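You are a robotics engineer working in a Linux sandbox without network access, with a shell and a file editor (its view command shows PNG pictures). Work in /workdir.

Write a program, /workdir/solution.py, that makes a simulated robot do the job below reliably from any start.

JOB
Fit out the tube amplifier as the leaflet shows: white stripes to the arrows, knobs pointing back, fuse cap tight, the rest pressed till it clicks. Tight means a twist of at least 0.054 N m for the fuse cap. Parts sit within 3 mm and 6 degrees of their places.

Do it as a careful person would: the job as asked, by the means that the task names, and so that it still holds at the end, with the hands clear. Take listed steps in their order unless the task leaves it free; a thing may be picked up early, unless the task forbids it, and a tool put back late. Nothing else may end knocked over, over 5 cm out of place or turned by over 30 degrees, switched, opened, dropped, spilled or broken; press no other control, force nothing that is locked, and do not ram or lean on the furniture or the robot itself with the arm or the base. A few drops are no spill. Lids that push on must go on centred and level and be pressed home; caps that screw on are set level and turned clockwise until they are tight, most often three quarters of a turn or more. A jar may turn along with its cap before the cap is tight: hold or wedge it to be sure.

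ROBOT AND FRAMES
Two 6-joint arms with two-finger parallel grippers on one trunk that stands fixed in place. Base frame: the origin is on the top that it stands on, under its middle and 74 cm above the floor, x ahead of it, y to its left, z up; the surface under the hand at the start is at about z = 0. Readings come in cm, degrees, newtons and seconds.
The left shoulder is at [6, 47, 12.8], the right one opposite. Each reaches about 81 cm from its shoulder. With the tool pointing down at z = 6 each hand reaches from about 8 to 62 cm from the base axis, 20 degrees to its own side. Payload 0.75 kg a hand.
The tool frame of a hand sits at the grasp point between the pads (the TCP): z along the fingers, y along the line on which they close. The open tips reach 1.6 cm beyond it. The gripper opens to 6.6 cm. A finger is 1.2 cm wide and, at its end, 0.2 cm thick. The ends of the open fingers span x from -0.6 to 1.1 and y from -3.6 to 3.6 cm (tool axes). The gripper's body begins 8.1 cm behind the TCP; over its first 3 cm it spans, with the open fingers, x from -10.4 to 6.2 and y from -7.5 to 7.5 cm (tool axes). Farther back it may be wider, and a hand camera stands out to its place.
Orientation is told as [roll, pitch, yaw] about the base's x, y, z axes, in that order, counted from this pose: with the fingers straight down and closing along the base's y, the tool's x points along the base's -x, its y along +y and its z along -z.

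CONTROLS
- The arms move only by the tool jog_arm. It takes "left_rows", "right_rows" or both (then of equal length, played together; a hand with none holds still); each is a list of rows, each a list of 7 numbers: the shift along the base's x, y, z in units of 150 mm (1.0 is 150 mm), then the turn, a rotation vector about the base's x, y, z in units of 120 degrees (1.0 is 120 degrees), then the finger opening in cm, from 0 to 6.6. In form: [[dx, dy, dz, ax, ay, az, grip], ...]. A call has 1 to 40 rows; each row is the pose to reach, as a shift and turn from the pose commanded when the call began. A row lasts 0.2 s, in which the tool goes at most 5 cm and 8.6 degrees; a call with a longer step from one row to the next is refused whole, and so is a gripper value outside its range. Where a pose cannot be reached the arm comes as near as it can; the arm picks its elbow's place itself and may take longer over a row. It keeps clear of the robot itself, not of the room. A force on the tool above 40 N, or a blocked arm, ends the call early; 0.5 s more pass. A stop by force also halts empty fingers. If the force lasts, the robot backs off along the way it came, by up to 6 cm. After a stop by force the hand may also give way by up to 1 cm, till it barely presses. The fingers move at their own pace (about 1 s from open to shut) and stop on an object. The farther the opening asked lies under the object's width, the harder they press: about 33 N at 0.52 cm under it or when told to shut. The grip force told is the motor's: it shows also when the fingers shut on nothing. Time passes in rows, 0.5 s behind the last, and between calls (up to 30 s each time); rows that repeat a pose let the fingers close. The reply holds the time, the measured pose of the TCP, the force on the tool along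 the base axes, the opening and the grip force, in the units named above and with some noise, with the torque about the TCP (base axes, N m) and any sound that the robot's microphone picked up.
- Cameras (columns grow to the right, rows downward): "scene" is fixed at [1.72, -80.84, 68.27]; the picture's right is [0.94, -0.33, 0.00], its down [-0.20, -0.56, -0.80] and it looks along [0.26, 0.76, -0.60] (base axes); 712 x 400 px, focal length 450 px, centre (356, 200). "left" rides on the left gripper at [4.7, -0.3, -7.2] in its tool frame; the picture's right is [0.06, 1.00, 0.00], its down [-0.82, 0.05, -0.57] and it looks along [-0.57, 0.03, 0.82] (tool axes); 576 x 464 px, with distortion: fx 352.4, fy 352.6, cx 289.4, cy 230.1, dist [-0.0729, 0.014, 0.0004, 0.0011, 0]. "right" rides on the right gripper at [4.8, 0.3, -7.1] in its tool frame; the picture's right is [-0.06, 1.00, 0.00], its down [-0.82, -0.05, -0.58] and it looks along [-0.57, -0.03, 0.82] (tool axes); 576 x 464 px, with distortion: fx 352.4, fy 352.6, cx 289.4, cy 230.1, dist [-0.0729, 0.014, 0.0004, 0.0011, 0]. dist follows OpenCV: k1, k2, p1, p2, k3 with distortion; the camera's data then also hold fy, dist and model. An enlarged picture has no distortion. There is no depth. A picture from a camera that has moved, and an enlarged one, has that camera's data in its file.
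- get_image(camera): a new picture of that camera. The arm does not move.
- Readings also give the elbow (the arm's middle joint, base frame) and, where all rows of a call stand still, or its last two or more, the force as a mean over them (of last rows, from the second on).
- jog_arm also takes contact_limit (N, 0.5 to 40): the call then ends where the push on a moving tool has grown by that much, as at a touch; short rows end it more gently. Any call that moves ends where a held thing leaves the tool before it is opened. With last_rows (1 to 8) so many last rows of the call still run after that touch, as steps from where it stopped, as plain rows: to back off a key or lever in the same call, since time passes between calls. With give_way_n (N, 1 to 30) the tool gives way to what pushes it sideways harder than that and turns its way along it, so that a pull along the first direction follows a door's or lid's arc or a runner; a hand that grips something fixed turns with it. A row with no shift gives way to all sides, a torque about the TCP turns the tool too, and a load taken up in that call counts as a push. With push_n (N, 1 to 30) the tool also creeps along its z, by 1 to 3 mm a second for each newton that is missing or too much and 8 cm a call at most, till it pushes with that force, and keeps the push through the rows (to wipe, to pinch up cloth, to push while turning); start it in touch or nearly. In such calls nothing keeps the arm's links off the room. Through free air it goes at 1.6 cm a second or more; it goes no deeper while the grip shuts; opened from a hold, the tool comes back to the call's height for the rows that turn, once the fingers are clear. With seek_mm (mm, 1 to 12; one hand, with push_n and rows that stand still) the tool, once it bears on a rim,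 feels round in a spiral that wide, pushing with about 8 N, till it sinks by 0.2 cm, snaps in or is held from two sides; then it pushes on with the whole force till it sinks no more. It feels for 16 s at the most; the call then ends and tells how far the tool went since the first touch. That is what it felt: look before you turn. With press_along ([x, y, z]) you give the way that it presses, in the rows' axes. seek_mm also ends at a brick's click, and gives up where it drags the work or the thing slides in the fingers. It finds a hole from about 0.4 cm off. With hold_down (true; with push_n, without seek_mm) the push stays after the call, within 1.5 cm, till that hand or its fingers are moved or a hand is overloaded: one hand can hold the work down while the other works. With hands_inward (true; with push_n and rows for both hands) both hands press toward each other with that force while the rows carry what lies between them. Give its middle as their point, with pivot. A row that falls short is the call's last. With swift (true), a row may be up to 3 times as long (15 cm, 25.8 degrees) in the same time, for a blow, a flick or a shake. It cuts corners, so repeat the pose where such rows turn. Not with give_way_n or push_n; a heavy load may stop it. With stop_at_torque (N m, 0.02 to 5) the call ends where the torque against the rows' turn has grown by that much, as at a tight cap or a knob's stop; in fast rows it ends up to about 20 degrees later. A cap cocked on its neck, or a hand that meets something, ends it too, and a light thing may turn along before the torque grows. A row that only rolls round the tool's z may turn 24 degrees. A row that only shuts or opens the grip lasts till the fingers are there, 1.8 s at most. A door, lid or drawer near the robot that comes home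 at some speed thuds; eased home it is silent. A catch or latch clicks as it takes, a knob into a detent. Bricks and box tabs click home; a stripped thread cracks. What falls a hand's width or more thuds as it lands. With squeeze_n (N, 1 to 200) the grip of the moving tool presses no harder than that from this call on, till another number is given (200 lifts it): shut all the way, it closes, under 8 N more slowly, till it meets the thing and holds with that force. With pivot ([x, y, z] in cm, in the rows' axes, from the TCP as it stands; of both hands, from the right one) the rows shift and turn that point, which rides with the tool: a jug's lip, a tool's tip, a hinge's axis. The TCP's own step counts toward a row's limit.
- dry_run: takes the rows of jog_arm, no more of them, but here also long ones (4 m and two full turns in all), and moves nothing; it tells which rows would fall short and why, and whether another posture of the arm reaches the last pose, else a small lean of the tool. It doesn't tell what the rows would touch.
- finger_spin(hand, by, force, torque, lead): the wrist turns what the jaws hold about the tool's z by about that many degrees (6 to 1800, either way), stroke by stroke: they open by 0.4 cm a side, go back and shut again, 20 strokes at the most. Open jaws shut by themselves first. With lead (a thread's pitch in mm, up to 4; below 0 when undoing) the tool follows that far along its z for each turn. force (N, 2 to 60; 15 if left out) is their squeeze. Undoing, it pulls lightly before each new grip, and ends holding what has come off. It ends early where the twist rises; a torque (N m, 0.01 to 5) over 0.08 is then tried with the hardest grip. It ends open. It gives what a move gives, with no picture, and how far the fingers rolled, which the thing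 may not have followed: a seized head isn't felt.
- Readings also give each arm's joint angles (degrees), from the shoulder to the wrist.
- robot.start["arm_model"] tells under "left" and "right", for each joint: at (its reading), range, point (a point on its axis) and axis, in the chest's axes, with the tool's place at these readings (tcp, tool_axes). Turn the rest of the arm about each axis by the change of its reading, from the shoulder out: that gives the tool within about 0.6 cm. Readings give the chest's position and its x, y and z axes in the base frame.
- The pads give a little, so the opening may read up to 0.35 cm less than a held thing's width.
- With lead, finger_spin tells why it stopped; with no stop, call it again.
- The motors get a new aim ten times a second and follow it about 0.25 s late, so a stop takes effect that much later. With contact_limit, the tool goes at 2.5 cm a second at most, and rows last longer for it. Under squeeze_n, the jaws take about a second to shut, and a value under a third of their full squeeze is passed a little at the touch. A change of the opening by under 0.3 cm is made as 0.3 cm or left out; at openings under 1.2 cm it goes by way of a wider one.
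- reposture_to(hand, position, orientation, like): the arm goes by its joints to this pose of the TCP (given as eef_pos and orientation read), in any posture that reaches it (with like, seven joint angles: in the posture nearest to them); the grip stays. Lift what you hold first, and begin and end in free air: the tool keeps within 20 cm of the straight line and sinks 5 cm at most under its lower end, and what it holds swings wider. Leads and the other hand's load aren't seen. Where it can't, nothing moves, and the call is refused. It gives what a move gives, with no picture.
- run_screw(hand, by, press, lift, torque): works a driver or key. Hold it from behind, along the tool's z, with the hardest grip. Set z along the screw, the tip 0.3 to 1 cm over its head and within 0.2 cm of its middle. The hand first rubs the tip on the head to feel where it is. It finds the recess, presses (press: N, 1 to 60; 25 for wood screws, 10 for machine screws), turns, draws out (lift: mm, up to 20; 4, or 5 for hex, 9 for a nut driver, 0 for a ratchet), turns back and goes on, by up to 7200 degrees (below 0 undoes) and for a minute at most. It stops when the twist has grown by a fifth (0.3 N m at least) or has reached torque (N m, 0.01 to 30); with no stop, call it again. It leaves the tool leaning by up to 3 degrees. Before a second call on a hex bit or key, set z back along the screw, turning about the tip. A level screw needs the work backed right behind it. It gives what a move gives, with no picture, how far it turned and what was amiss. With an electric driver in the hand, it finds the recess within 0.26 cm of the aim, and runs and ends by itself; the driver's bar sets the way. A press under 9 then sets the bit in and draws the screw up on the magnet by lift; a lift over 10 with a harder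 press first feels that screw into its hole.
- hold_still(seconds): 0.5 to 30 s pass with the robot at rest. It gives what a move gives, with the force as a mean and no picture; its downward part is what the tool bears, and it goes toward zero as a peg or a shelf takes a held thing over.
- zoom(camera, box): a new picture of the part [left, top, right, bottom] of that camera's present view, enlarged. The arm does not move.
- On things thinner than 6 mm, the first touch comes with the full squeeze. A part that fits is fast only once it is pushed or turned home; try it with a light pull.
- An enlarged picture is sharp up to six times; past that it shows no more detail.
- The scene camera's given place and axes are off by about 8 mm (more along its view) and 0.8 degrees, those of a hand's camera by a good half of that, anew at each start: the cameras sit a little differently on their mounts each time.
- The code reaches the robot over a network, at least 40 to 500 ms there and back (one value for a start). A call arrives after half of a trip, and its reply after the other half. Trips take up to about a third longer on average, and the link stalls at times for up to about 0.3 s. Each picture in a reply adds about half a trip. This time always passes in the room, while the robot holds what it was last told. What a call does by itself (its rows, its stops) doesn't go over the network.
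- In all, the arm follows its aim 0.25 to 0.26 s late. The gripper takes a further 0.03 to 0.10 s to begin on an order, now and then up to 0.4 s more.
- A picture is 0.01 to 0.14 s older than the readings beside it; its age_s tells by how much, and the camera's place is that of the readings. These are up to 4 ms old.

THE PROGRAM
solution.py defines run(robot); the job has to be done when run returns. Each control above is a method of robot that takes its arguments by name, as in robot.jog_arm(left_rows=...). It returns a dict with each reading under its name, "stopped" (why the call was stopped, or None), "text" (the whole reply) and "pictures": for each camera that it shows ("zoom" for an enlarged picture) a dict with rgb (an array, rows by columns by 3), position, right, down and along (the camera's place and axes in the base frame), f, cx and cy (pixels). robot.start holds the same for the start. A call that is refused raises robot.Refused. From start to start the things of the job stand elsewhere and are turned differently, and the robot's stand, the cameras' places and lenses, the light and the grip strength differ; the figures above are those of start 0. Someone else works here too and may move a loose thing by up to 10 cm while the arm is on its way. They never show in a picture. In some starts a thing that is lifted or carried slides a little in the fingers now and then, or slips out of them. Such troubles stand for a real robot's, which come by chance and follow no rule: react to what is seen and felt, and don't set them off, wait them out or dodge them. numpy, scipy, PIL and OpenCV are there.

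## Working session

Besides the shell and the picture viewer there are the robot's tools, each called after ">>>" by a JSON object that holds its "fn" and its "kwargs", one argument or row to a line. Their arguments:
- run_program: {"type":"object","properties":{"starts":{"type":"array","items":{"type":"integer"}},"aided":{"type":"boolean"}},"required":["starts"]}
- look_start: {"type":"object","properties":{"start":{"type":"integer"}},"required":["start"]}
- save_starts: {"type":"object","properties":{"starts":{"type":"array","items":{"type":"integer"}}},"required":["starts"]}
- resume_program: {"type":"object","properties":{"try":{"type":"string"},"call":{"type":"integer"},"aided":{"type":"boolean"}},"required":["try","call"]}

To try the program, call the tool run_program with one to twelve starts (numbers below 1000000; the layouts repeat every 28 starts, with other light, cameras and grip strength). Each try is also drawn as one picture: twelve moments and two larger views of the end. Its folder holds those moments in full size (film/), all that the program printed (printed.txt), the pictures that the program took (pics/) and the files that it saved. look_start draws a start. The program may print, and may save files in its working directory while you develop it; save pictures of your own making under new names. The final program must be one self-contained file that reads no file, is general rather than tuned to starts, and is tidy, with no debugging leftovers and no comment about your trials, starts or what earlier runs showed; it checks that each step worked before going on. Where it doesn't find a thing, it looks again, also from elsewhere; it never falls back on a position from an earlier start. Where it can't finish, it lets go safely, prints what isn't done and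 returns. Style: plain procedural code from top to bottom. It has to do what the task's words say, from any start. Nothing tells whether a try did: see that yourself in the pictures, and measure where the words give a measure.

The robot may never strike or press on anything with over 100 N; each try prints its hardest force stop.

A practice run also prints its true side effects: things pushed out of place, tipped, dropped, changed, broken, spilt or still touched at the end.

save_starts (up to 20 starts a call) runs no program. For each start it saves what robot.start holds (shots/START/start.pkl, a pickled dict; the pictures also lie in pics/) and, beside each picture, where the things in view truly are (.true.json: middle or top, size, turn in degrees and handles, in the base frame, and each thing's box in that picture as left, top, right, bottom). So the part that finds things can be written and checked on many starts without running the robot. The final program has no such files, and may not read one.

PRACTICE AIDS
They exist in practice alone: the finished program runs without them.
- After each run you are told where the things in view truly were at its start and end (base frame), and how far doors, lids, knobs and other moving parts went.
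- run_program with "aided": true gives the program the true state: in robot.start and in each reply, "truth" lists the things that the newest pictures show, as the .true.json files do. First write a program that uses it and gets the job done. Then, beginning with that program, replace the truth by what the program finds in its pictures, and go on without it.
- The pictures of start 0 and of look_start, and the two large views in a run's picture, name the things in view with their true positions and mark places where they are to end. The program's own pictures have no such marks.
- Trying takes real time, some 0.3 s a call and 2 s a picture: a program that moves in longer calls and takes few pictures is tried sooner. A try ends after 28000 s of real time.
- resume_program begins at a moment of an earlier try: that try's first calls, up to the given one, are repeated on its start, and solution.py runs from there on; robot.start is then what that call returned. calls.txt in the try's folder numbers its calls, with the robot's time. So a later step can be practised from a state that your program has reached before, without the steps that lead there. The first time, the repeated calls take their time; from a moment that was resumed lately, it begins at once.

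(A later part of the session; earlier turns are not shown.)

```bash
cd /workdir && cat src/06_parts.py && cat src/10_looking.py
```

```text
# ---------------------------------------------------------------- the parts
# A part's frame lies in its seat, z up along its axis and x towards its white mark. Its outline runs
# from the bottom to the top as (height, radius, material of the stretch that begins there).

OCTAL_PLUG = [(-1.3, 0, None), (-1.3, 0.4, None), (-1.15, 0.98, None)]
OUTLINES = {
    'capacitor': OCTAL_PLUG + [(0, 0.98, 'black'), (0, 1.6, 'black'), (1.16, 1.6, 'blue'), (1.18, 1.73, 'blue'),
                               (6.75, 1.73, 'blue'), (7, 1.4, None), (7, 0, None)],
    'rectifier': OCTAL_PLUG + [(0, 0.98, 'brown'), (0, 1.64, 'brown'), (2.2, 1.64, 'glass'), (2.22, 1.5, 'glass'),
                               (5.2, 2.17, 'glass'), (6.2, 2.17, 'glass'), (8.2, 1.57, 'glass'), (9.4, 1.53, 'glass'),
                               (10.15, 1.05, 'glass'), (10.6, 0, None)],
    'power': OCTAL_PLUG + [(0, 0.98, 'black'), (0, 1.64, 'black'), (1.95, 1.64, 'glass'), (1.97, 1.53, 'glass'),
                           (7.1, 1.55, 'glass'), (7.85, 1.05, 'glass'), (8.3, 0, None)],
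    'preamp': [(-0.7, 0, None), (-0.7, 0.6, None), (0, 0.6, 'glass'), (0, 0.9, 'glass'), (0.2, 1.04, 'glass'),
               (3.9, 1.04, 'glass'), (4.25, 0.75, 'glass'), (4.6, 0.15, None), (4.9, 0.12, None), (4.9, 0, None)],
    'shield': [(0, 0, None), (0, 1.4, 'silver'), (6, 1.4, None), (6, 0, None)],
    'fuse': [(0, 0, 'silver'), (0, 0.3, 'silver'), (0.65, 0.31, 'glass'), (2.55, 0.31, 'silver'), (3.2, 0.3, 'silver'),
             (3.2, 0, None)],
    'cap': [(0, 0, 'black'), (0, 1.13, 'black'), (2.4, 1.13, 'black'), (2.58, 1.03, 'black'), (2.7, 0, None)],
    'jewel': [(0, 0, 'wine'), (0, 0.72, None), (0, 0.95, 'chrome'), (1.1, 0.95, None), (1.1, 0.8, 'red'), (1.55, 0.67, 'red'),
              (1.83, 0.35, 'red'), (1.83, 0, None)],
    'knob': [(0, 0, 'maroon'), (0, 1.59, 'maroon'), (0.2, 1.59, 'maroon'), (0.55, 1.25, 'maroon'), (1.85, 1.12, 'maroon'),
             (2, 1, 'maroon'), (2, 0, None)],
}
MARKS = {  # the white mark's middle line from (height, radius) to (height, radius), and its width
    'capacitor': ((0.25, 1.64), (0.95, 1.64), 0.4), 'rectifier': ((0.3, 1.68), (1.9, 1.68), 0.4),
    'power': ((0.3, 1.68), (1.7, 1.68), 0.4), 'knob': ((2.03, 0.45), (2.03, 1.15), 0.24),
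}
JOBS = [('capacitor', OCTAL_SOCKETS[0], DECK + 1.45), ('rectifier', OCTAL_SOCKETS[1], DECK + 1.45),
        ('power', OCTAL_SOCKETS[2], DECK + 1.45), ('power', OCTAL_SOCKETS[3], DECK + 1.45),
        ('preamp', PREAMP_SOCKETS[0], DECK + 0.8), ('preamp', PREAMP_SOCKETS[1], DECK + 0.8),
        ('shield', PREAMP_SOCKETS[0], DECK), ('shield', PREAMP_SOCKETS[1], DECK),
        ('fuse', FUSE_HOLDER, DECK), ('cap', FUSE_HOLDER, DECK + 0.9), ('jewel', PILOT_POST, DECK + 0.2),
        ('knob', SHAFTS[0], DECK + 0.4), ('knob', SHAFTS[1], DECK + 0.4)]
ENTRY = {'capacitor': 1.25, 'rectifier': 1.25, 'power': 1.25, 'preamp': 0.7, 'shield': 5.7, 'fuse': 2.05, 'cap': 2.35,
         'jewel': 0.8, 'knob': 1.15}  # how high over its seat a part can first touch
SHORT_PARTS, PLUGGED_PARTS = ('cap', 'jewel', 'knob'), ('capacitor', 'rectifier', 'power')
BLOCK_HALF, BLOCK_TOP = (9.5, 7.2), 2.0
LEAFLET_LEAN, LEAFLET_DEPTH = 28 * DEG, 21  # it stands with its back to the wall


def outline(kind):
    """Heights and radii of the corners of a part's outline."""
    return np.array([corner[:2] for corner in OUTLINES[kind]], float).T


def radius_at(kind, height):
    heights, radii = outline(kind)
    return np.interp(height, heights + 1e-6 * np.arange(len(heights)), radii)


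def middle_of(kind):
    return np.array([0, 0, outline(kind)[0][[0, -1]].mean()])


def size_of(kind):
    """Radius of the ball about the part's middle that holds it."""
    heights, radii = outline(kind)
    return np.hypot(heights - middle_of(kind)[Z], radii).max()


def part_solids(kind, pose):
    heights, radii = outline(kind)
    if kind == 'rectifier':
        return [cylinder(pose, radii.max(), heights[0], 7.8), cylinder(pose, radius_at(kind, 7.8), 7.8, heights[-1])]
    return [cylinder(pose, radii.max(), heights[0], heights[-1])]


def part_balls(kind):
    heights, radii = outline(kind)
    along = np.arange(heights[0] + 0.3, heights[-1], 0.5)
    radius = np.minimum(radius_at(kind, along), np.minimum(along - heights[0], heights[-1] - along) + 0.1)
    return np.c_[0 * along, 0 * along, along, radius]


def rest_poses(kind):
    """The ways in which a part can rest on a level top, its middle over the origin; a long one not on its head."""
    heights, radii = outline(kind)
    corners = np.c_[np.r_[radii, -radii], np.r_[heights, heights] - middle_of(kind)[Z]]
    tilts = np.arange(0, 181) * DEG
    rise = (corners @ [np.sin(tilts), -np.cos(tilts)]).max(0)
    padded = np.r_[rise[1], rise, rise[-2]]
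    stable = (rise <= padded[:-2]) & (rise <= padded[2:]) & ((kind in SHORT_PARTS) | (tilts < 150 * DEG))
    return shift(0, 0, rise[stable]) @ turn(Y, tilts[stable]) @ shift(*-middle_of(kind))


def surface_of(kind, lying):
    """Patches of a part's surface: their places, normals, areas and materials; upright, chrome mirrors the table."""
    step = 0.2 + 0.1 * size_of(kind)
    patches = []
    for (low, inner, material), (high, outer, _) in zip(OUTLINES[kind], OUTLINES[kind][1:]):
        span, material = np.hypot(high - low, outer - inner), {'chrome': 'silver' if lying else None}.get(material, material)
        rings = int(round(span / step)) or int(span > 0.3)
        for share in (np.arange(rings) + 0.5) / max(rings, 1):
            height, radius = low + share * (high - low), inner + share * (outer - inner)
            count = int(2 * np.pi * radius / step) + 3
            for angle in (np.arange(count) + len(patches) % 3 / 3) * 2 * np.pi / count:
                out = np.array([np.cos(angle), np.sin(angle)])
                patches.append((np.r_[radius * out, height], np.r_[(high - low) * out, inner - outer] / span,
                                2 * np.pi * radius * span / rings / count, material))
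    return patches


def pose_of(part):
    return part['pose'] if part['holder'] is None else tool_pose(part['holder']) @ part['in_tool']


def seat_of(job):
    """Where a part is to end: stripes to the front, pointers to the back."""
    kind, (x, y), height = job
    return world['chassis'] @ shift(x, y, height) @ turn(Z, (90 if kind == 'knob' else -90) * DEG)


def turned_over(kind, pose):
    return pose @ shift(*middle_of(kind)) @ turn(X, np.pi) @ shift(*-middle_of(kind))


# ---------------------------------------------------------------- looking for parts

TABLE_SPOTS = np.c_[(*grid(np.arange(-4, 66, 0.7), np.arange(-55, 55, 0.7), [0]),)]
SEARCH_ORDER = ('capacitor', 'rectifier', 'power', 'shield', 'preamp', 'jewel', 'knob', 'cap', 'fuse')  # the plainest first
UNKNOWN, KNOWN, CHECKED = range(3)  # where a part's mark is; checked means seen in the fingers that hold it now


def new_part(kind, pose):
    return {'kind': kind, 'pose': pose, 'holder': None, 'in_tool': None, 'job': None, 'mark': UNKNOWN}


def loose_parts():
    return [part for part in world['parts'] if part['job'] is None]


def held_parts():
    return [part for part in world['parts'] if part['holder'] is not None]


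def fitted_solids():
    return [solid for part in world['parts'] if part['job'] for solid in part_solids(part['kind'], part['pose'])]


def standing_solids():
    """What hides the table: the robot's stand, the chassis with what is on it, and the leaflet."""
    leaflet = leaflet_solid(world['leaflet'] @ shift(-0.5, 0, 0), 23.5)
    return robot_stand() + chassis_solids(world['chassis']) + fitted_solids() + [leaflet]


def beyond_table(views):
    """Which of the table's spots lie past its right or its front edge, where whole rows of them show no wood."""
    wood = standing_out(TABLE_SPOTS, views, ['ground']).reshape(len(np.unique(TABLE_SPOTS[:, X])), -1)
    edges = []
    for axis, rows in ((X, wood.mean(1)), (Y, wood.mean(0))):
        places = np.unique(TABLE_SPOTS[:, axis])
        edges.append(places[np.argmax(rows > -0.1)] + 2 * (rows[0] <= -0.1))
    return (TABLE_SPOTS[:, :2] < edges).any(1)


def weigh_views(pictures, on_deck, neighbours=()):
    """The pictures, weighed for a search of the deck or else of the table and the block."""
    body, *fittings = chassis_solids(world['chassis'])
    hidden_by = robot_stand() + fittings + fitted_solids() if on_deck else standing_solids()
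    top = (body, 'deck') if on_deck else (block_solid(world['block']), 'block')
    return [weigh_colours(picture, [*hidden_by, *neighbours], *top) for picture in pictures]


def likely_poses(kind, views, spots, last_places):
    """Poses of a part over the spots and how likely: less where it was sought in vain or far from where it got away."""
    doubts, least = np.zeros(len(spots)) + sum(length((spots - place)[:, :2]) < 3 for place in world['in_vain'][kind]), 0.3
    if kind in world['lost']:
        away = np.min([length((spots - place)[:, :2]) for place in [world['lost'][kind], *last_places]], 0)
        doubts, least = doubts + np.digitize(away, (10, 22)), 0.12
    return [(pose, fit * 0.7 ** count) for count in np.unique(doubts)
            for pose, fit in find_resting(kind, views, spots[doubts == count]) if fit > least]


def fuse_in_block():
    """The fuse's pose in its hole, where it is hard to see from afar: sure, unless a close look has just failed there."""
    ends = world['block'] @ shift([-7.6, 7.6], 0, 0.4)
    pose = ends[length(ends[:, :3, 3]).argmin()]
    return pose, all(length(place[:2] - pose[:2, 3]) > 1 for place in world['in_vain']['fuse'][-1:])


def survey(pictures):
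    """Find the leaflet, the block and all the parts that are still loose; one that is hidden keeps its last place."""
    views = [weigh_colours(picture, robot_stand() + chassis_solids(world['chassis']) + fitted_solids()) for picture in pictures]
    (leaflet, leaflet_fit), (block, block_fit) = find_leaflet(views), find_block(views)
    if leaflet_fit < 0.3 or block_fit < 0.15:
        raise Setback('the leaflet or the block is not to be seen')
    earlier = loose_parts()
    world.update(leaflet=leaflet, block=block, back=leaflet[X, 3] + LEAFLET_DEPTH, parts=[p for p in world['parts'] if p['job']])
    world['fixtures'] = [leaflet_solid(leaflet, 22), block_solid(block)]
    missing = [job[0] for job in JOBS if all(part['job'] != job for part in world['parts'])]
    views = weigh_views(pictures, on_deck=False)
    deck_views = weigh_views(pictures, on_deck=True) if set(missing) & set(world['lost']) else []
    behind, aside, _ = apply(inverse(leaflet), TABLE_SPOTS).T
    spots = TABLE_SPOTS[(behind < np.where(np.abs(aside) < 24, 0, LEAFLET_DEPTH - 6)) & ~beyond_table(views)]
    for kind in sorted(missing, key=SEARCH_ORDER.index):
        last = [part['pose'] for part in earlier if part['kind'] == kind
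                and gap_at(apply(part['pose'], middle_of(kind)), surroundings()) > 0.5]
        places = [pose[:3, 3] for pose in last if all(length((pose[:3, 3] - place)[:2]) > 5 for place in world['in_vain'][kind])]
        found = [(pose, 0) for pose in last] + likely_poses(kind, views, spots[~over_deck(spots)], places)
        found += likely_poses(kind, deck_views, spots[over_deck(spots)], places) if kind in world['lost'] else []
        found += [fuse_in_block()] if kind == 'fuse' else []
        if found:
            pose = max(found, key=lambda one: one[1] + 0.1 * usual(kind, one[0]))[0]
            world['parts'].append(new_part(kind, pose))
            for view in views + deck_views:
                covered = outline_mask(view, carry(pose, part_balls(kind)), 0.3)
                view['evidence'][covered], view['open'][covered] = 0, False
                view['solids'] += part_solids(kind, pose)


def direction(slant, azimuth):
    return np.stack(np.broadcast_arrays(np.sin(slant) * np.cos(azimuth), np.sin(slant) * np.sin(azimuth), np.cos(slant)), -1)


def view_part(hand, part, wished, earlier=(), border=1.0):
    """An enlarged picture of a part from as near to one of the wished directions as can be, unlike the earlier ones."""
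    kind, pose = part['kind'], pose_of(part)
    target, balls = apply(pose, middle_of(kind)), arm_balls(OTHER[hand])
    slant, azimuth, distance = grid(np.arange(0, 101, 10) * DEG, np.arange(0, 360, 15) * DEG, (19, 26, 36))
    ways = direction(slant, azimuth)
    heights = np.linspace(max(outline(kind)[0][0], 0), outline(kind)[0][-1], 6)
    points = apply(pose, np.outer(heights, (0, 0, 1)))
    sights = unit((target + ways * distance[:, None])[:, None] - points)
    along = ((balls[:, :3] - points[:, None]) * sights[:, :, None]).sum(-1)
    aside = np.square(balls[:, :3] - points[:, None]).sum(-1) - along ** 2
    blocked = ((aside < np.square(balls[:, 3] + 0.5)) & (along > 0.3) & (along < distance[:, None, None])).any(-1)
    rays = points[:, None] + sights[:, :, None] * np.arange(1.5, 20)[:, None]
    blocked |= gap_at(rays, surroundings(without=[part])).min(-1) < 0.6
    cost = 2.5 * angle_between(ways[:, None], np.reshape(wished, (-1, 3))).min(1) + 4 * blocked.mean(1) + 0.03 * distance
    for picture in earlier:
        cost += 10 * np.maximum(np.abs(ways @ unit(picture['pose'][:3, 3] - target)) - 0.55, 0)
    eye, roll = grid(np.arange(len(ways)), np.arange(0, 360, 30) * DEG)
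    q, ok = joints_for(hand, cameras_looking(target, distance[eye], slant[eye], azimuth[eye], roll) @ inverse(world[hand]['mount']))
    q = q[ok][np.argsort((cost[eye] + 0.15 * length(q - world[hand]['q']))[ok])]
    for some in np.array_split(q, len(q) // 150 + 1):
        for goal in some[clearance(hand, some, surroundings(), OPEN) > 2][:2]:
            way = find_way(hand, world[hand]['q'], goal)
            if way is not None:
                follow(hand, way)
                return take_picture(hand, target, size_of(kind) + border)
    raise Setback(f'the {hand} camera cannot get a view of the {kind}')


def rest(hand):
    """Take an empty hand out of the way, with its fingers open."""
    if np.abs(world[hand]['q'] - REST).max() > 5 * DEG:
        travel(hand, REST)
    if world[hand]['grip'] < OPEN:
        set_fingers(hand, OPEN)


def ring_of_directions(slant, pose=np.eye(4)):
    return direction(slant, np.arange(0, 360, 10) * DEG) @ pose[:3, :3].T


def nearest_hand(part):
    """The hand on whose side a part is, once the other one is out of its way."""
    hand = 'left' if part['pose'][Y, 3] > 0 else 'right'
    rest(OTHER[hand])
    if world[hand]['grip'] < OPEN:
        rest(hand)
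    return hand


def poses_like(kind, pose):
    """The poses that a part's colours do not tell from this one: the thin fuse shifted, a short lying part swung round."""
    if kind == 'fuse':
        return shift(*grid((-0.5, 0, 0.5), (-0.5, 0, 0.5), [0])) @ pose
    middle = shift(*apply(pose, middle_of(kind)))
    swings = TURNS if kind in SHORT_PARTS and kind in world['lost'] and abs(pose[Z, Z]) < 0.9 else np.zeros(1)
    return middle @ turn(Z, swings) @ inverse(middle) @ pose


def fit_resting(part, pictures, solids):
    """The pose in which close pictures show a part to rest, about where it was thought to be."""
    kind, middle, guesses = part['kind'], apply(part['pose'], middle_of(part['kind'])), [(part['pose'], 0)]
    if kind != 'fuse' or kind in world['lost']:
        neighbours = [s for other in world['parts'] if other is not part for s in part_solids(other['kind'], other['pose'])]
        near = (length(TABLE_SPOTS[:, :2] - middle[:2]) < 2.2) & (over_deck(TABLE_SPOTS) == over_deck(middle))
        guesses += find_resting(kind, weigh_views(pictures, over_deck(middle), neighbours), TABLE_SPOTS[near])
    fits = [(*fit_either_way(kind, like, pictures, free_on_top(0.25), solids), max(colour, 0))
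            for guess, colour in guesses for like in poses_like(kind, guess)]
    pose, fit, colour = max(fits, key=lambda one: one[1] + 0.4 * one[2] + 0.08 * usual(kind, one[0]))
    if fit + 0.4 * min(colour, 0.45) < 0.64:
        world['in_vain'][kind].append(middle)
        raise Setback(f'the {kind} is no longer where it was seen')
    print('  rest fit', round(fit, 2), truth_of(dict(part, pose=pose)))  # DEBUG
    return pose


def measure_resting(part):
    """Look closely at a part that rests somewhere: whether it is still there, just how it lies, where its mark is."""
    kind, solids, hand = part['kind'], surroundings(without=[part]), nearest_hand(part)
    lying, ends = abs(part['pose'][Z, Z]) < 0.9, np.outer((1, -1), part['pose'][:3, Z])
    pictures = [view_part(hand, part, ring_of_directions(0 if lying else 35 * DEG), border=2.5)]
    wished = unit(ends + (0, 0, 1)) if kind in BORES and lying else ring_of_directions(45 * DEG)
    pictures.append(view_part(hand, part, wished, pictures, border=2.5))
    pose = fit_resting(part, pictures, solids)
    lying, ends = abs(pose[Z, Z]) < 0.9, np.outer((1, -1), pose[:3, Z])
    for _ in range(2 if kind in BORES else 0):
        if abs(right_end_up(kind, pose, pictures)) < 0.03:
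            pictures.append(view_part(hand, part, unit(ends + (0, 0, 0.7)), border=2.5))
    if kind in BORES and right_end_up(kind, pose, pictures) < 0:
        pose = turned_over(kind, pose)
    part.update(pose=pose, mark=UNKNOWN)
    wished = unit(np.outer((-1, 1), pose[:3, Y]) + (0, 0, 0.8)) if lying else ring_of_directions(55 * DEG)
    for _ in range(3 if kind in MARKS else 0):
        angle = find_mark(kind, pose, pictures, solids)
        if angle is not None:
            part.update(pose=pose @ turn(Z, angle), mark=KNOWN)
            break
        pictures.append(view_part(hand, part, wished, pictures))


def measure_held(part):
    """Have the free hand's camera look at a held part, and note how it sits in the fingers."""
    kind, holder = part['kind'], part['holder']
    hand, pose, solids = OTHER[holder], pose_of(part), surroundings()
    if world[hand]['grip'] < OPEN:
        set_fingers(hand, OPEN)
    slant = (45 if kind == 'knob' else 80) * DEG
    wished = direction(slant, np.array([-35, 35]) * DEG) @ pose[:3, :3].T if kind in MARKS else ring_of_directions(slant, pose)
    pictures = [view_part(hand, part, wished)]
    pictures.append(view_part(hand, part, ring_of_directions(slant, pose), pictures))
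    pictures.append(take_picture(holder, apply(pose, middle_of(kind)), size_of(kind) + 1))
    rest(hand)
    tool = tool_pose(holder)
    for picture in pictures:
        picture['pose'] = tool @ inverse(tool_pose(holder, picture['stance'][holder][0])) @ picture['pose']
    for doubt in (0.25, 0.25, 0.6, 0.6):
        pose, fit = fit_either_way(kind, pose_of(part), pictures, free_in_fingers(tool, doubt), solids)
        if fit > 0.6:
            break
    if fit < 0.4:
        raise Setback(f'the {kind} is not to be made out in the fingers')
    angle = find_mark(kind, pose, pictures, solids, 60 * DEG) if kind in MARKS else None
    if angle is not None:
        part['mark'] = CHECKED
    before = pose_of(part)  # DEBUG
    part['in_tool'] = inverse(tool) @ pose @ turn(Z, angle or 0)
    print('  held', round(fit, 2), angle and round(angle / DEG, 1), dif(before, pose), truth_of(part))  # DEBUG


def measure_standing(part):
    """Look at a part that has been left in its seat and note how it stands; tells whether it is there."""
    kind, solids, hand = part['kind'], surroundings(without=[part]), nearest_hand(part)
    wished, pictures = ring_of_directions((45 if kind == 'knob' else 65) * DEG), []
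    for _ in range(4):
        pictures.append(view_part(hand, part, wished, pictures))
        pose, fit = fit_edges(kind, part['pose'], pictures[-2:], np.diag([2 * DEG, 2 * DEG, 0, 0.1, 0.1, 0.3]), solids)
        if fit > 0.4 and len(pictures) > 1:
            part['pose'] = pose @ turn(Z, kind in MARKS and find_mark(kind, pose, pictures, solids) or 0)
            print('  stands', round(fit, 2), dif(seat_of(part['job']), part['pose']), truth_of(part))  # DEBUG
            return True
    return False
```

```bash
cd /workdir && cat src/14_job.py src/13_seating.py
```

```text
# ---------------------------------------------------------------- the job

ATTEMPTS = 6


def choose_part(kind):
    """Of the loose parts of a kind, the one that is held or else the easiest to take."""
    loose = [part for part in loose_parts() if part['kind'] == kind]
    if not loose:
        raise Setback(f'no loose {kind} is to be seen')
    return min(loose, key=lambda part: -1 if part['holder'] else best_pick(kind, part['pose'], surroundings([part]))[0])


def clear_the_way(job):
    """Move aside any loose part that could no longer be taken once the job's part stands in its seat."""
    for part in loose_parts():
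        kind, solids = part['kind'], surroundings([part])
        later = solids + part_solids(job[0], seat_of(job))
        if best_pick(kind, part['pose'], later)[0] >= HOPELESS > best_pick(kind, part['pose'], solids)[0]:
            print('  clearing', kind)  # DEBUG
            measure_resting(part)
            pick_up(part)
            set_down(part)


def put_in(job):
    """Fetch a part for a job and leave it in its seat."""
    for part in held_parts():
        if part['kind'] != job[0]:
            set_down(part)
    if not held_parts():
        clear_the_way(job)
    part = choose_part(job[0])
    seat = enter(part, job)
    (press_home if job[0] in STANDS else lower_in)(part, seat)
    hand = part['holder']
    part.update(holder=None, pose=seat if world['clicked'] or job[0] == 'fuse' else pose_of(part), job=job)
    let_go(hand, 3)
    return part


def find_in_seat(part):
    """How high over its seat a part stands; one that has not stayed there has to be looked for anew."""
    if not measure_standing(part):
        forget(part)
        raise Setback(f"the {part['kind']} is not to be seen in its seat")
    return from_seat(part, seat_of(part['job']))[Z]


def make_fast(part):
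    """Get a part that stands in its seat all the way home, and make sure of it."""
    kind = part['kind']
    if kind == 'cap':
        tighten(part, seat_of(part['job']))
        follow_chassis()
    if kind not in STANDS and find_in_seat(part) > 0.3:
        raise Setback(f'the {kind} stands too high')
    for _ in range(3 if kind in STANDS else 0):
        if not world['clicked']:
            find_in_seat(part)
            press_on_top(part)
    if kind in STANDS and not world['clicked']:
        raise Setback(f'the {kind} does not click')
    part['pose'] = seat = seat_of(part['job'])
    if kind == 'knob' and all(measure_standing(part) and angle_between(part['pose'][:3, X], seat[:3, X]) > 5.5 * DEG for _ in range(2)):
        pull_off(part)
        raise Setback('the knob does not point back')


def check_upright(part, setbacks):
    """Make sure that the later work has not brushed a plugged-in part askew."""
    if setbacks:
        come_free()
    if measure_standing(part) and part['pose'][Z, Z] < np.cos(3.5 * DEG):
        straighten(part, seat_of(part['job']))
        raise Setback('it stood askew')


def do_job(job):
    make_fast(next((part for part in world['parts'] if part['job'] == job), None) or put_in(job))


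def come_free():
    """Take the push off both hands and draw them away from whatever they were working on."""
    for hand in HANDS:
        ease_off(hand)
        holding = load_of(hand) is not None
        if not holding and world[hand]['grip'] == 0:
            set_fingers(hand, world[hand]['width'] + SPARE, squeeze_n=200)
        moves = shift(0, 0, np.array([7, 4, 2])) @ tool_pose(hand) if holding else tool_pose(hand) @ shift(0, 0, np.array([-4, -2]))
        q, ok = joints_for(hand, moves)
        gaps = clearance(hand, np.vstack([world[hand]['q'], q]), surroundings(), load=load_of(hand))
        if gaps[0] < 1.5 and (ok & (gaps[1:] > gaps[0])).any():
            glide(hand, moves[np.argmax(np.where(ok, gaps[1:], -9))], stride=0.8)


def recover(job, setbacks):
    """Try on with a part that is still held, or set it down to begin afresh; else take stock of the table."""
    come_free()
    pictures = follow_chassis()
    if held_parts():
        if setbacks % 2 == 0:
            set_down(held_parts()[0])
    elif all(part['job'] != job for part in world['parts']):
        survey(pictures + photograph_table(scatter=6))


def get_ready(setbacks):
    if setbacks:
        come_free()
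    overview = photograph_table(scatter=6 if setbacks else 0)
    if not world['calibrated']:
        calibrate_on_chassis(overview)
    survey(overview)


def persist(name, step):
    """Take a step, again after each setback; tells whether it has worked."""
    for setbacks in range(ATTEMPTS):
        print('==', name, setbacks)  # DEBUG
        try:
            step(setbacks)
            return True
        except (Setback, world['robot'].Refused) as setback:
            print(f'{name}: {setback}')
    return False


def finish(setbacks):
    come_free()
    for part in held_parts():
        set_down(part)
    for hand in HANDS:
        rest(hand)


def run(robot):
    begin(robot)
    left_to_do = list(JOBS)

    def next_job(setbacks):
        if setbacks:
            recover(left_to_do[0], setbacks)
        do_job(left_to_do[0])

    if persist('getting ready', get_ready):
        checkpoint('job0')  # DEBUG
        while left_to_do and persist(left_to_do[0][0], next_job):
            left_to_do.pop(0)
            wipe_slate()
            checkpoint(f'job{len(JOBS) - len(left_to_do)}')  # DEBUG
    for part in [] if left_to_do else [part for part in world['parts'] if part['kind'] in PLUGGED_PARTS]:
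        if not persist(part['kind'], lambda setbacks: check_upright(part, setbacks)):
            left_to_do.append(part['job'])
    persist('letting go', finish)
    print('Not done: ' + ', '.join(kind for kind, _, _ in left_to_do) if left_to_do else 'All parts are fitted.')
# ---------------------------------------------------------------- seating

STANDS = {'capacitor': 0.75, 'rectifier': 0.75, 'power': 0.75, 'preamp': 0.4, 'shield': 0.45, 'jewel': 0.5,
          'knob': 0.85}  # how high over its seat a part can be let go without toppling
SECOND_RIM = {'shield': 0.8, 'cap': 1.15}  # how high over its seat a part meets a narrower mouth than the first
THREAD_START, THREAD_PITCH = 0.45, 0.14  # of the fuse holder, over the cap's seat
CAP_WIDTH, CAP_GRIP = 2.26, 3.4  # the TCP is this high over the cap's foot while it is turned
TIGHT_TWIST = 0.15  # N m: twice what the job asks, on top of the wrist's own friction


def over(part, seat, height, aside=(0, 0)):
    """The tool pose that holds a part over its seat."""
    return shift(*aside, height) @ seat @ inverse(part['in_tool'])


def lower_end(part):
    return np.array([0, 0, outline(part['kind'])[0][0]])


def from_seat(part, seat):
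    """How far the lower end of a part is from where it is to be."""
    return apply(pose_of(part), lower_end(part)) - apply(seat, lower_end(part))


def press(hand, home, point, most, until=-0.8):
    """Push a point of the tool straight down towards where a pose puts it; once it bears, it may slide sideways.

    It stops at a click, at the force `most` or at the height `until`, and leaves the push on.
    """
    arm = world[hand]
    trace = []  # DEBUG
    for _ in range(45):
        now = apply(tool_pose(hand), point)
        off, push = now - apply(home, point), arm['force'][Z]
        trace.append(f'{off[Z]:.2f}:{push:.0f}' + ('' if length(off[:2]) < 0.1 else f'({length(off[:2]):.2f})'))  # DEBUG
        if world['clicked'] or push > most or off[Z] < until:
            break
        step, more = np.clip((off[Z] - until) / 4, 0.25, 0.8), 0.0
        if push > 4:
            home, step, more = shift(*off[:2], 0) @ home, 0.06, 2.5
        strain = arm['strain'] + strain_for(hand, now, np.array([0, 0, -more]))
        if jog(hand, [joints_for(hand, shift(0, 0, off[Z] - step) @ home)[0]] * REST_ROWS, strain)['cut_short']:
            break
    print('  ', ' '.join(trace), 'CLICK' * world['clicked'])  # DEBUG


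def ease_off(hand):
    jog(hand, [world[hand]['q']] * 2 * REST_ROWS)


def find_way_in(part, seat, entry):
    """Dab a held part down at the likeliest spots not yet tried; tells whether it sinks in instead of landing on a rim."""
    hand, end = part['holder'], apply(part['in_tool'], lower_end(part))
    spots = np.c_[(*grid(np.arange(-0.4, 0.41, 0.04), np.arange(-0.4, 0.41, 0.04)),)]
    caught = np.exp(-(length(spots[:, None] - spots) / 0.12) ** 2)
    belief = (1 + (length(spots) / 0.13) ** 2) ** -2
    for miss in world['misses']:
        belief *= 1 - 0.5 * np.exp(-(length(spots - miss) / 0.12) ** 2)
    press(hand, over(part, seat, 0), end, 7, entry + 1.8)
    for _ in range(3 if from_seat(part, seat)[Z] < entry + 2 else 0):
        aside = spots[(caught @ belief).argmax()]
        settle(hand, over(part, seat, entry + 0.25, aside), end)
        press(hand, over(part, seat, 0, aside), end, 7, entry - 0.4)
        off = from_seat(part, seat)
        print('     dab', aside, off)  # DEBUG
        if off[Z] < entry - 0.25:
            return True
        ease_off(hand)
        if from_seat(part, seat)[Z] < entry - 0.25:
            return True
        world['misses'].append(off[:2])
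        belief *= 1 - 0.85 * np.exp(-(length(spots - off[:2]) / 0.12) ** 2)
        glide(hand, over(part, seat, entry + 0.25, off[:2]))
    return False


def enter(part, job):
    """Bring a part over its seat and into the seat's mouth, measuring it anew after a few misses; gives the seat."""
    mouths = [heights[job[0]] for heights in (ENTRY, SECOND_RIM) if job[0] in heights]
    for _ in range(4):
        seat = bring_over(part, job)
        checkpoint(f'hover{JOBS.index(job)}')  # DEBUG
        if all(find_way_in(part, seat, entry) for entry in mouths):
            return seat
        glide(part['holder'], over(part, seat, mouths[0] + HOVER, from_seat(part, seat)[:2]), stride=0.8)
        follow_chassis()
    raise Setback(f'the {job[0]} does not find its way in')


def push_in(part, seat, most, until=-0.8):
    """Go on down with a part that has found its way in."""
    home = over(part, seat, 0, from_seat(part, seat)[:2])
    press(part['holder'], home, apply(part['in_tool'], lower_end(part)), most, until)
    ease_off(part['holder'])


def press_on_top(part):
    """Press a part that stands loose in its seat home with the fingertips."""
    kind = part['kind']
    opening = {'shield': 1.7, 'jewel': 0}.get(kind, 0.8)
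    heights, radii = outline(kind)
    top = apply(part['pose'], (0, 0, heights[radii >= opening / 2].max()))
    tilt, azimuth = grid(np.arange(-45, 46, 15) * DEG, TURNS)
    corner = np.c_[0.1 - 0.55 * np.sign(tilt), 0 * tilt, np.full(len(tilt), FINGER_TIP)]
    tools = shift(*top) @ turn(Z, azimuth) @ turn(Y, np.pi + tilt) @ shift(*-corner.T)
    rises = [np.array([0, 0, rise]) for rise in (-0.5, 3.0)]
    solids = surroundings(without=[other for other in world['parts'] if other['job'] and other['job'][1] == part['job'][1]])
    costs = np.array([reach_costs(hand, tools, 0 * tilt + opening, solids, rises) + 4 * tilt ** 2 for hand in HANDS])
    side, best = np.unravel_index(costs.argmin(), costs.shape)
    if costs[side, best] >= HOPELESS:
        raise Setback(f'there is no way to press on the {kind}')
    hand = HANDS[side]
    world['tried'].append(tools[best])
    print('  top', hand, round(tilt[best] / DEG), costs[side, best].round(1))  # DEBUG
    rest(OTHER[hand])
    reach_for(hand, shift(0, 0, 3) @ tools[best])
    set_fingers(hand, opening)
    ease_to(hand, shift(0, 0, 0.7) @ tools[best])
    press(hand, tools[best], corner[best], 37, -1.3)
    ease_off(hand)
    glide(hand, shift(0, 0, 3) @ tools[best])


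def press_home(part, seat):
    """Push a held part in till it clicks, or at least till it stands by itself."""
    kind = part['kind']
    push_in(part, seat, 29)
    if not world['clicked']:
        slid = max(0.15 - from_seat(part, seat)[Z], 0)  # it cannot be below its seat: the fingers have slid down it
        part['in_tool'] = part['in_tool'] @ shift(0, 0, slid)
        measure_held(part)
        off = from_seat(part, seat)
        print('  no click at', off)  # DEBUG
        if off[Z] > STANDS[kind] or length(off[:2]) > 0.4 or pose_of(part)[Z, Z] < 0.95:
            raise Setback(f'the {kind} stops {length(off):.1f} cm from its seat')


def lower_in(part, seat):
    """Lower the fuse into its holder, or the cap onto the holder's neck."""
    until, highest = (0.15, 0.8) if part['kind'] == 'fuse' else (THREAD_START - 0.1, THREAD_START + 0.3)
    push_in(part, seat, 5.5, until)
    if from_seat(part, seat)[Z] > highest:
        raise Setback(f"the {part['kind']} sticks on its way in")


def take_hold(part):
    """Shut the fingers of the better placed hand on a part that sits in its seat; gives the hand."""
    kind, solids = part['kind'], surroundings(without=[part])
    grasps, widths, misfit = grasps_of(kind)
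    costs = np.array([fit_costs(hand, kind, part['pose'], grasps, widths, solids) + misfit for hand in HANDS])
    side, best = np.unravel_index(costs.argmin(), costs.shape)
    if costs[side, best] >= HOPELESS:
        raise Setback(f'there is no way to get hold of the {kind}')
    rest(OTHER[HANDS[side]])
    close_on(HANDS[side], part, grasps[best], widths[best])
    return HANDS[side]


def straighten(part, seat):
    """Lean a part back upright within the play of its socket."""
    error = nudge(np.r_[np.cross(part['pose'][:3, Z], seat[:3, Z]), 0, 0, 0])
    hand, pivot = take_hold(part), shift(*seat[:3, 3])
    part.update(holder=None, pose=seat)
    glide(hand, pivot @ error @ inverse(pivot) @ tool_pose(hand))
    ease_off(hand)
    let_go(hand, 3)


def pull_off(part):
    """Draw a part straight up out of its seat again."""
    hand, seat = take_hold(part), part['pose']
    glide(hand, shift(0, 0, 4) @ tool_pose(hand), stride=0.3)
    ease_off(hand)
    print('  pulled', from_seat(part, seat), world[hand]['force'], world['clicked'])  # DEBUG
    if world['clicked']:
        part['holder'] = None
        let_go(hand, 3)
    else:
        part['job'] = None


def free_stroke(hand, part, seat):
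    """Joint positions, 8 degrees of the wrist apart, for the longest turn that a hand can give the cap."""
    q = joints_for(hand, seat @ shift(0, 0, CAP_GRIP) @ FINGERS_DOWN @ world[hand]['fingers'])[0]
    q = np.c_[np.tile(q[:5], (41, 1)), np.arange(-160, 161, 8) * DEG]
    free = (joint_margin(q) > 2 * DEG) & (clearance(hand, q, surroundings([part]), CAP_WIDTH + SPARE, other=False) > 0.3)
    runs = np.split(np.arange(len(q)), np.flatnonzero(np.diff(free)) + 1)
    return q[max((run[free[run]] for run in runs), key=len)[:17]]


def twist(hand, steps, turned):
    """Grip the cap and turn it clockwise step by step, giving way sideways; gives the turns made and whether it got stiff."""
    if abs(set_fingers(hand, 0, squeeze_n=15 if turned < 4.5 else 22) - CAP_WIDTH) > 0.5:
        raise Setback('the cap is not between the fingers')
    start, push = tool_pose(hand)[:3, 3], np.array([0, 0, -3.0 if turned < 0.5 else 0])  # to catch the thread
    trace = []  # DEBUG
    for step in range(1, steps + 1):
        path = joints_for(hand, shift(*0.03 * push) @ tool_pose(hand) @ turn(Z, np.array([1, 2, 3, 3, 3]) / 3 * 16 * DEG))[0]
        reply = jog(hand, list(path), strain_for(hand, start, push))
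        stiff = -np.dot(reply[hand + '_ft_torque'], tool_pose(hand)[:3, Z]) > TIGHT_TWIST
        trace.append((-np.dot(reply[hand + '_ft_torque'], tool_pose(hand)[:3, Z]), length(tool_pose(hand)[:2, 3] - start[:2]), length(world[hand]['force'])))  # DEBUG
        if stiff or length(tool_pose(hand)[:2, 3] - start[:2]) > 0.5 or reply['cut_short']:
            break
    print('  twist', np.array(trace)[:, 0], np.array(trace).max(0)[1:], end=' ')  # DEBUG
    set_fingers(hand, CAP_WIDTH + SPARE, squeeze_n=200)
    return step * 16 / 360, stiff


def tighten(part, seat):
    """Turn the cap down, stroke by stroke, until two strokes running meet a twist well over that of free turning."""
    strokes = {hand: free_stroke(hand, part, seat) for hand in HANDS}
    hand = max(HANDS, key=lambda hand: np.minimum(strokes[hand][:, 2] - 25 * DEG, 35 * DEG).sum())  # a stretched arm is clumsy
    stroke = strokes[hand]
    if len(stroke) < 3:
        raise Setback('there is no room to turn the cap')
    start, rise = tool_pose(hand, stroke[0]), np.clip(from_seat(part, seat)[Z], 0, THREAD_START)
    rest(OTHER[hand])
    set_fingers(hand, CAP_WIDTH + SPARE)
    reach_for(hand, shift(0, 0, 3) @ start)
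    stiff_strokes, turned = 0, 0
    while stiff_strokes < 2 and turned < 7:
        grip = shift(0, 0, max(rise - THREAD_PITCH * turned, 0)) @ start
        ease_to(hand, shift(0, 0, 1.8) @ grip)
        ease_to(hand, grip)
        turns, stiff = twist(hand, (len(stroke) - 1) // 2, turned)
        print(truth_of(dict(part, pose=seat)))  # DEBUG
        glide(hand, shift(0, 0, 2) @ tool_pose(hand), stride=0.8)
        stiff_strokes, turned = (stiff_strokes + 1) * stiff, turned + turns
    if stiff_strokes < 2:
        raise Setback('the cap does not get tight')
    part['pose'] = seat
```

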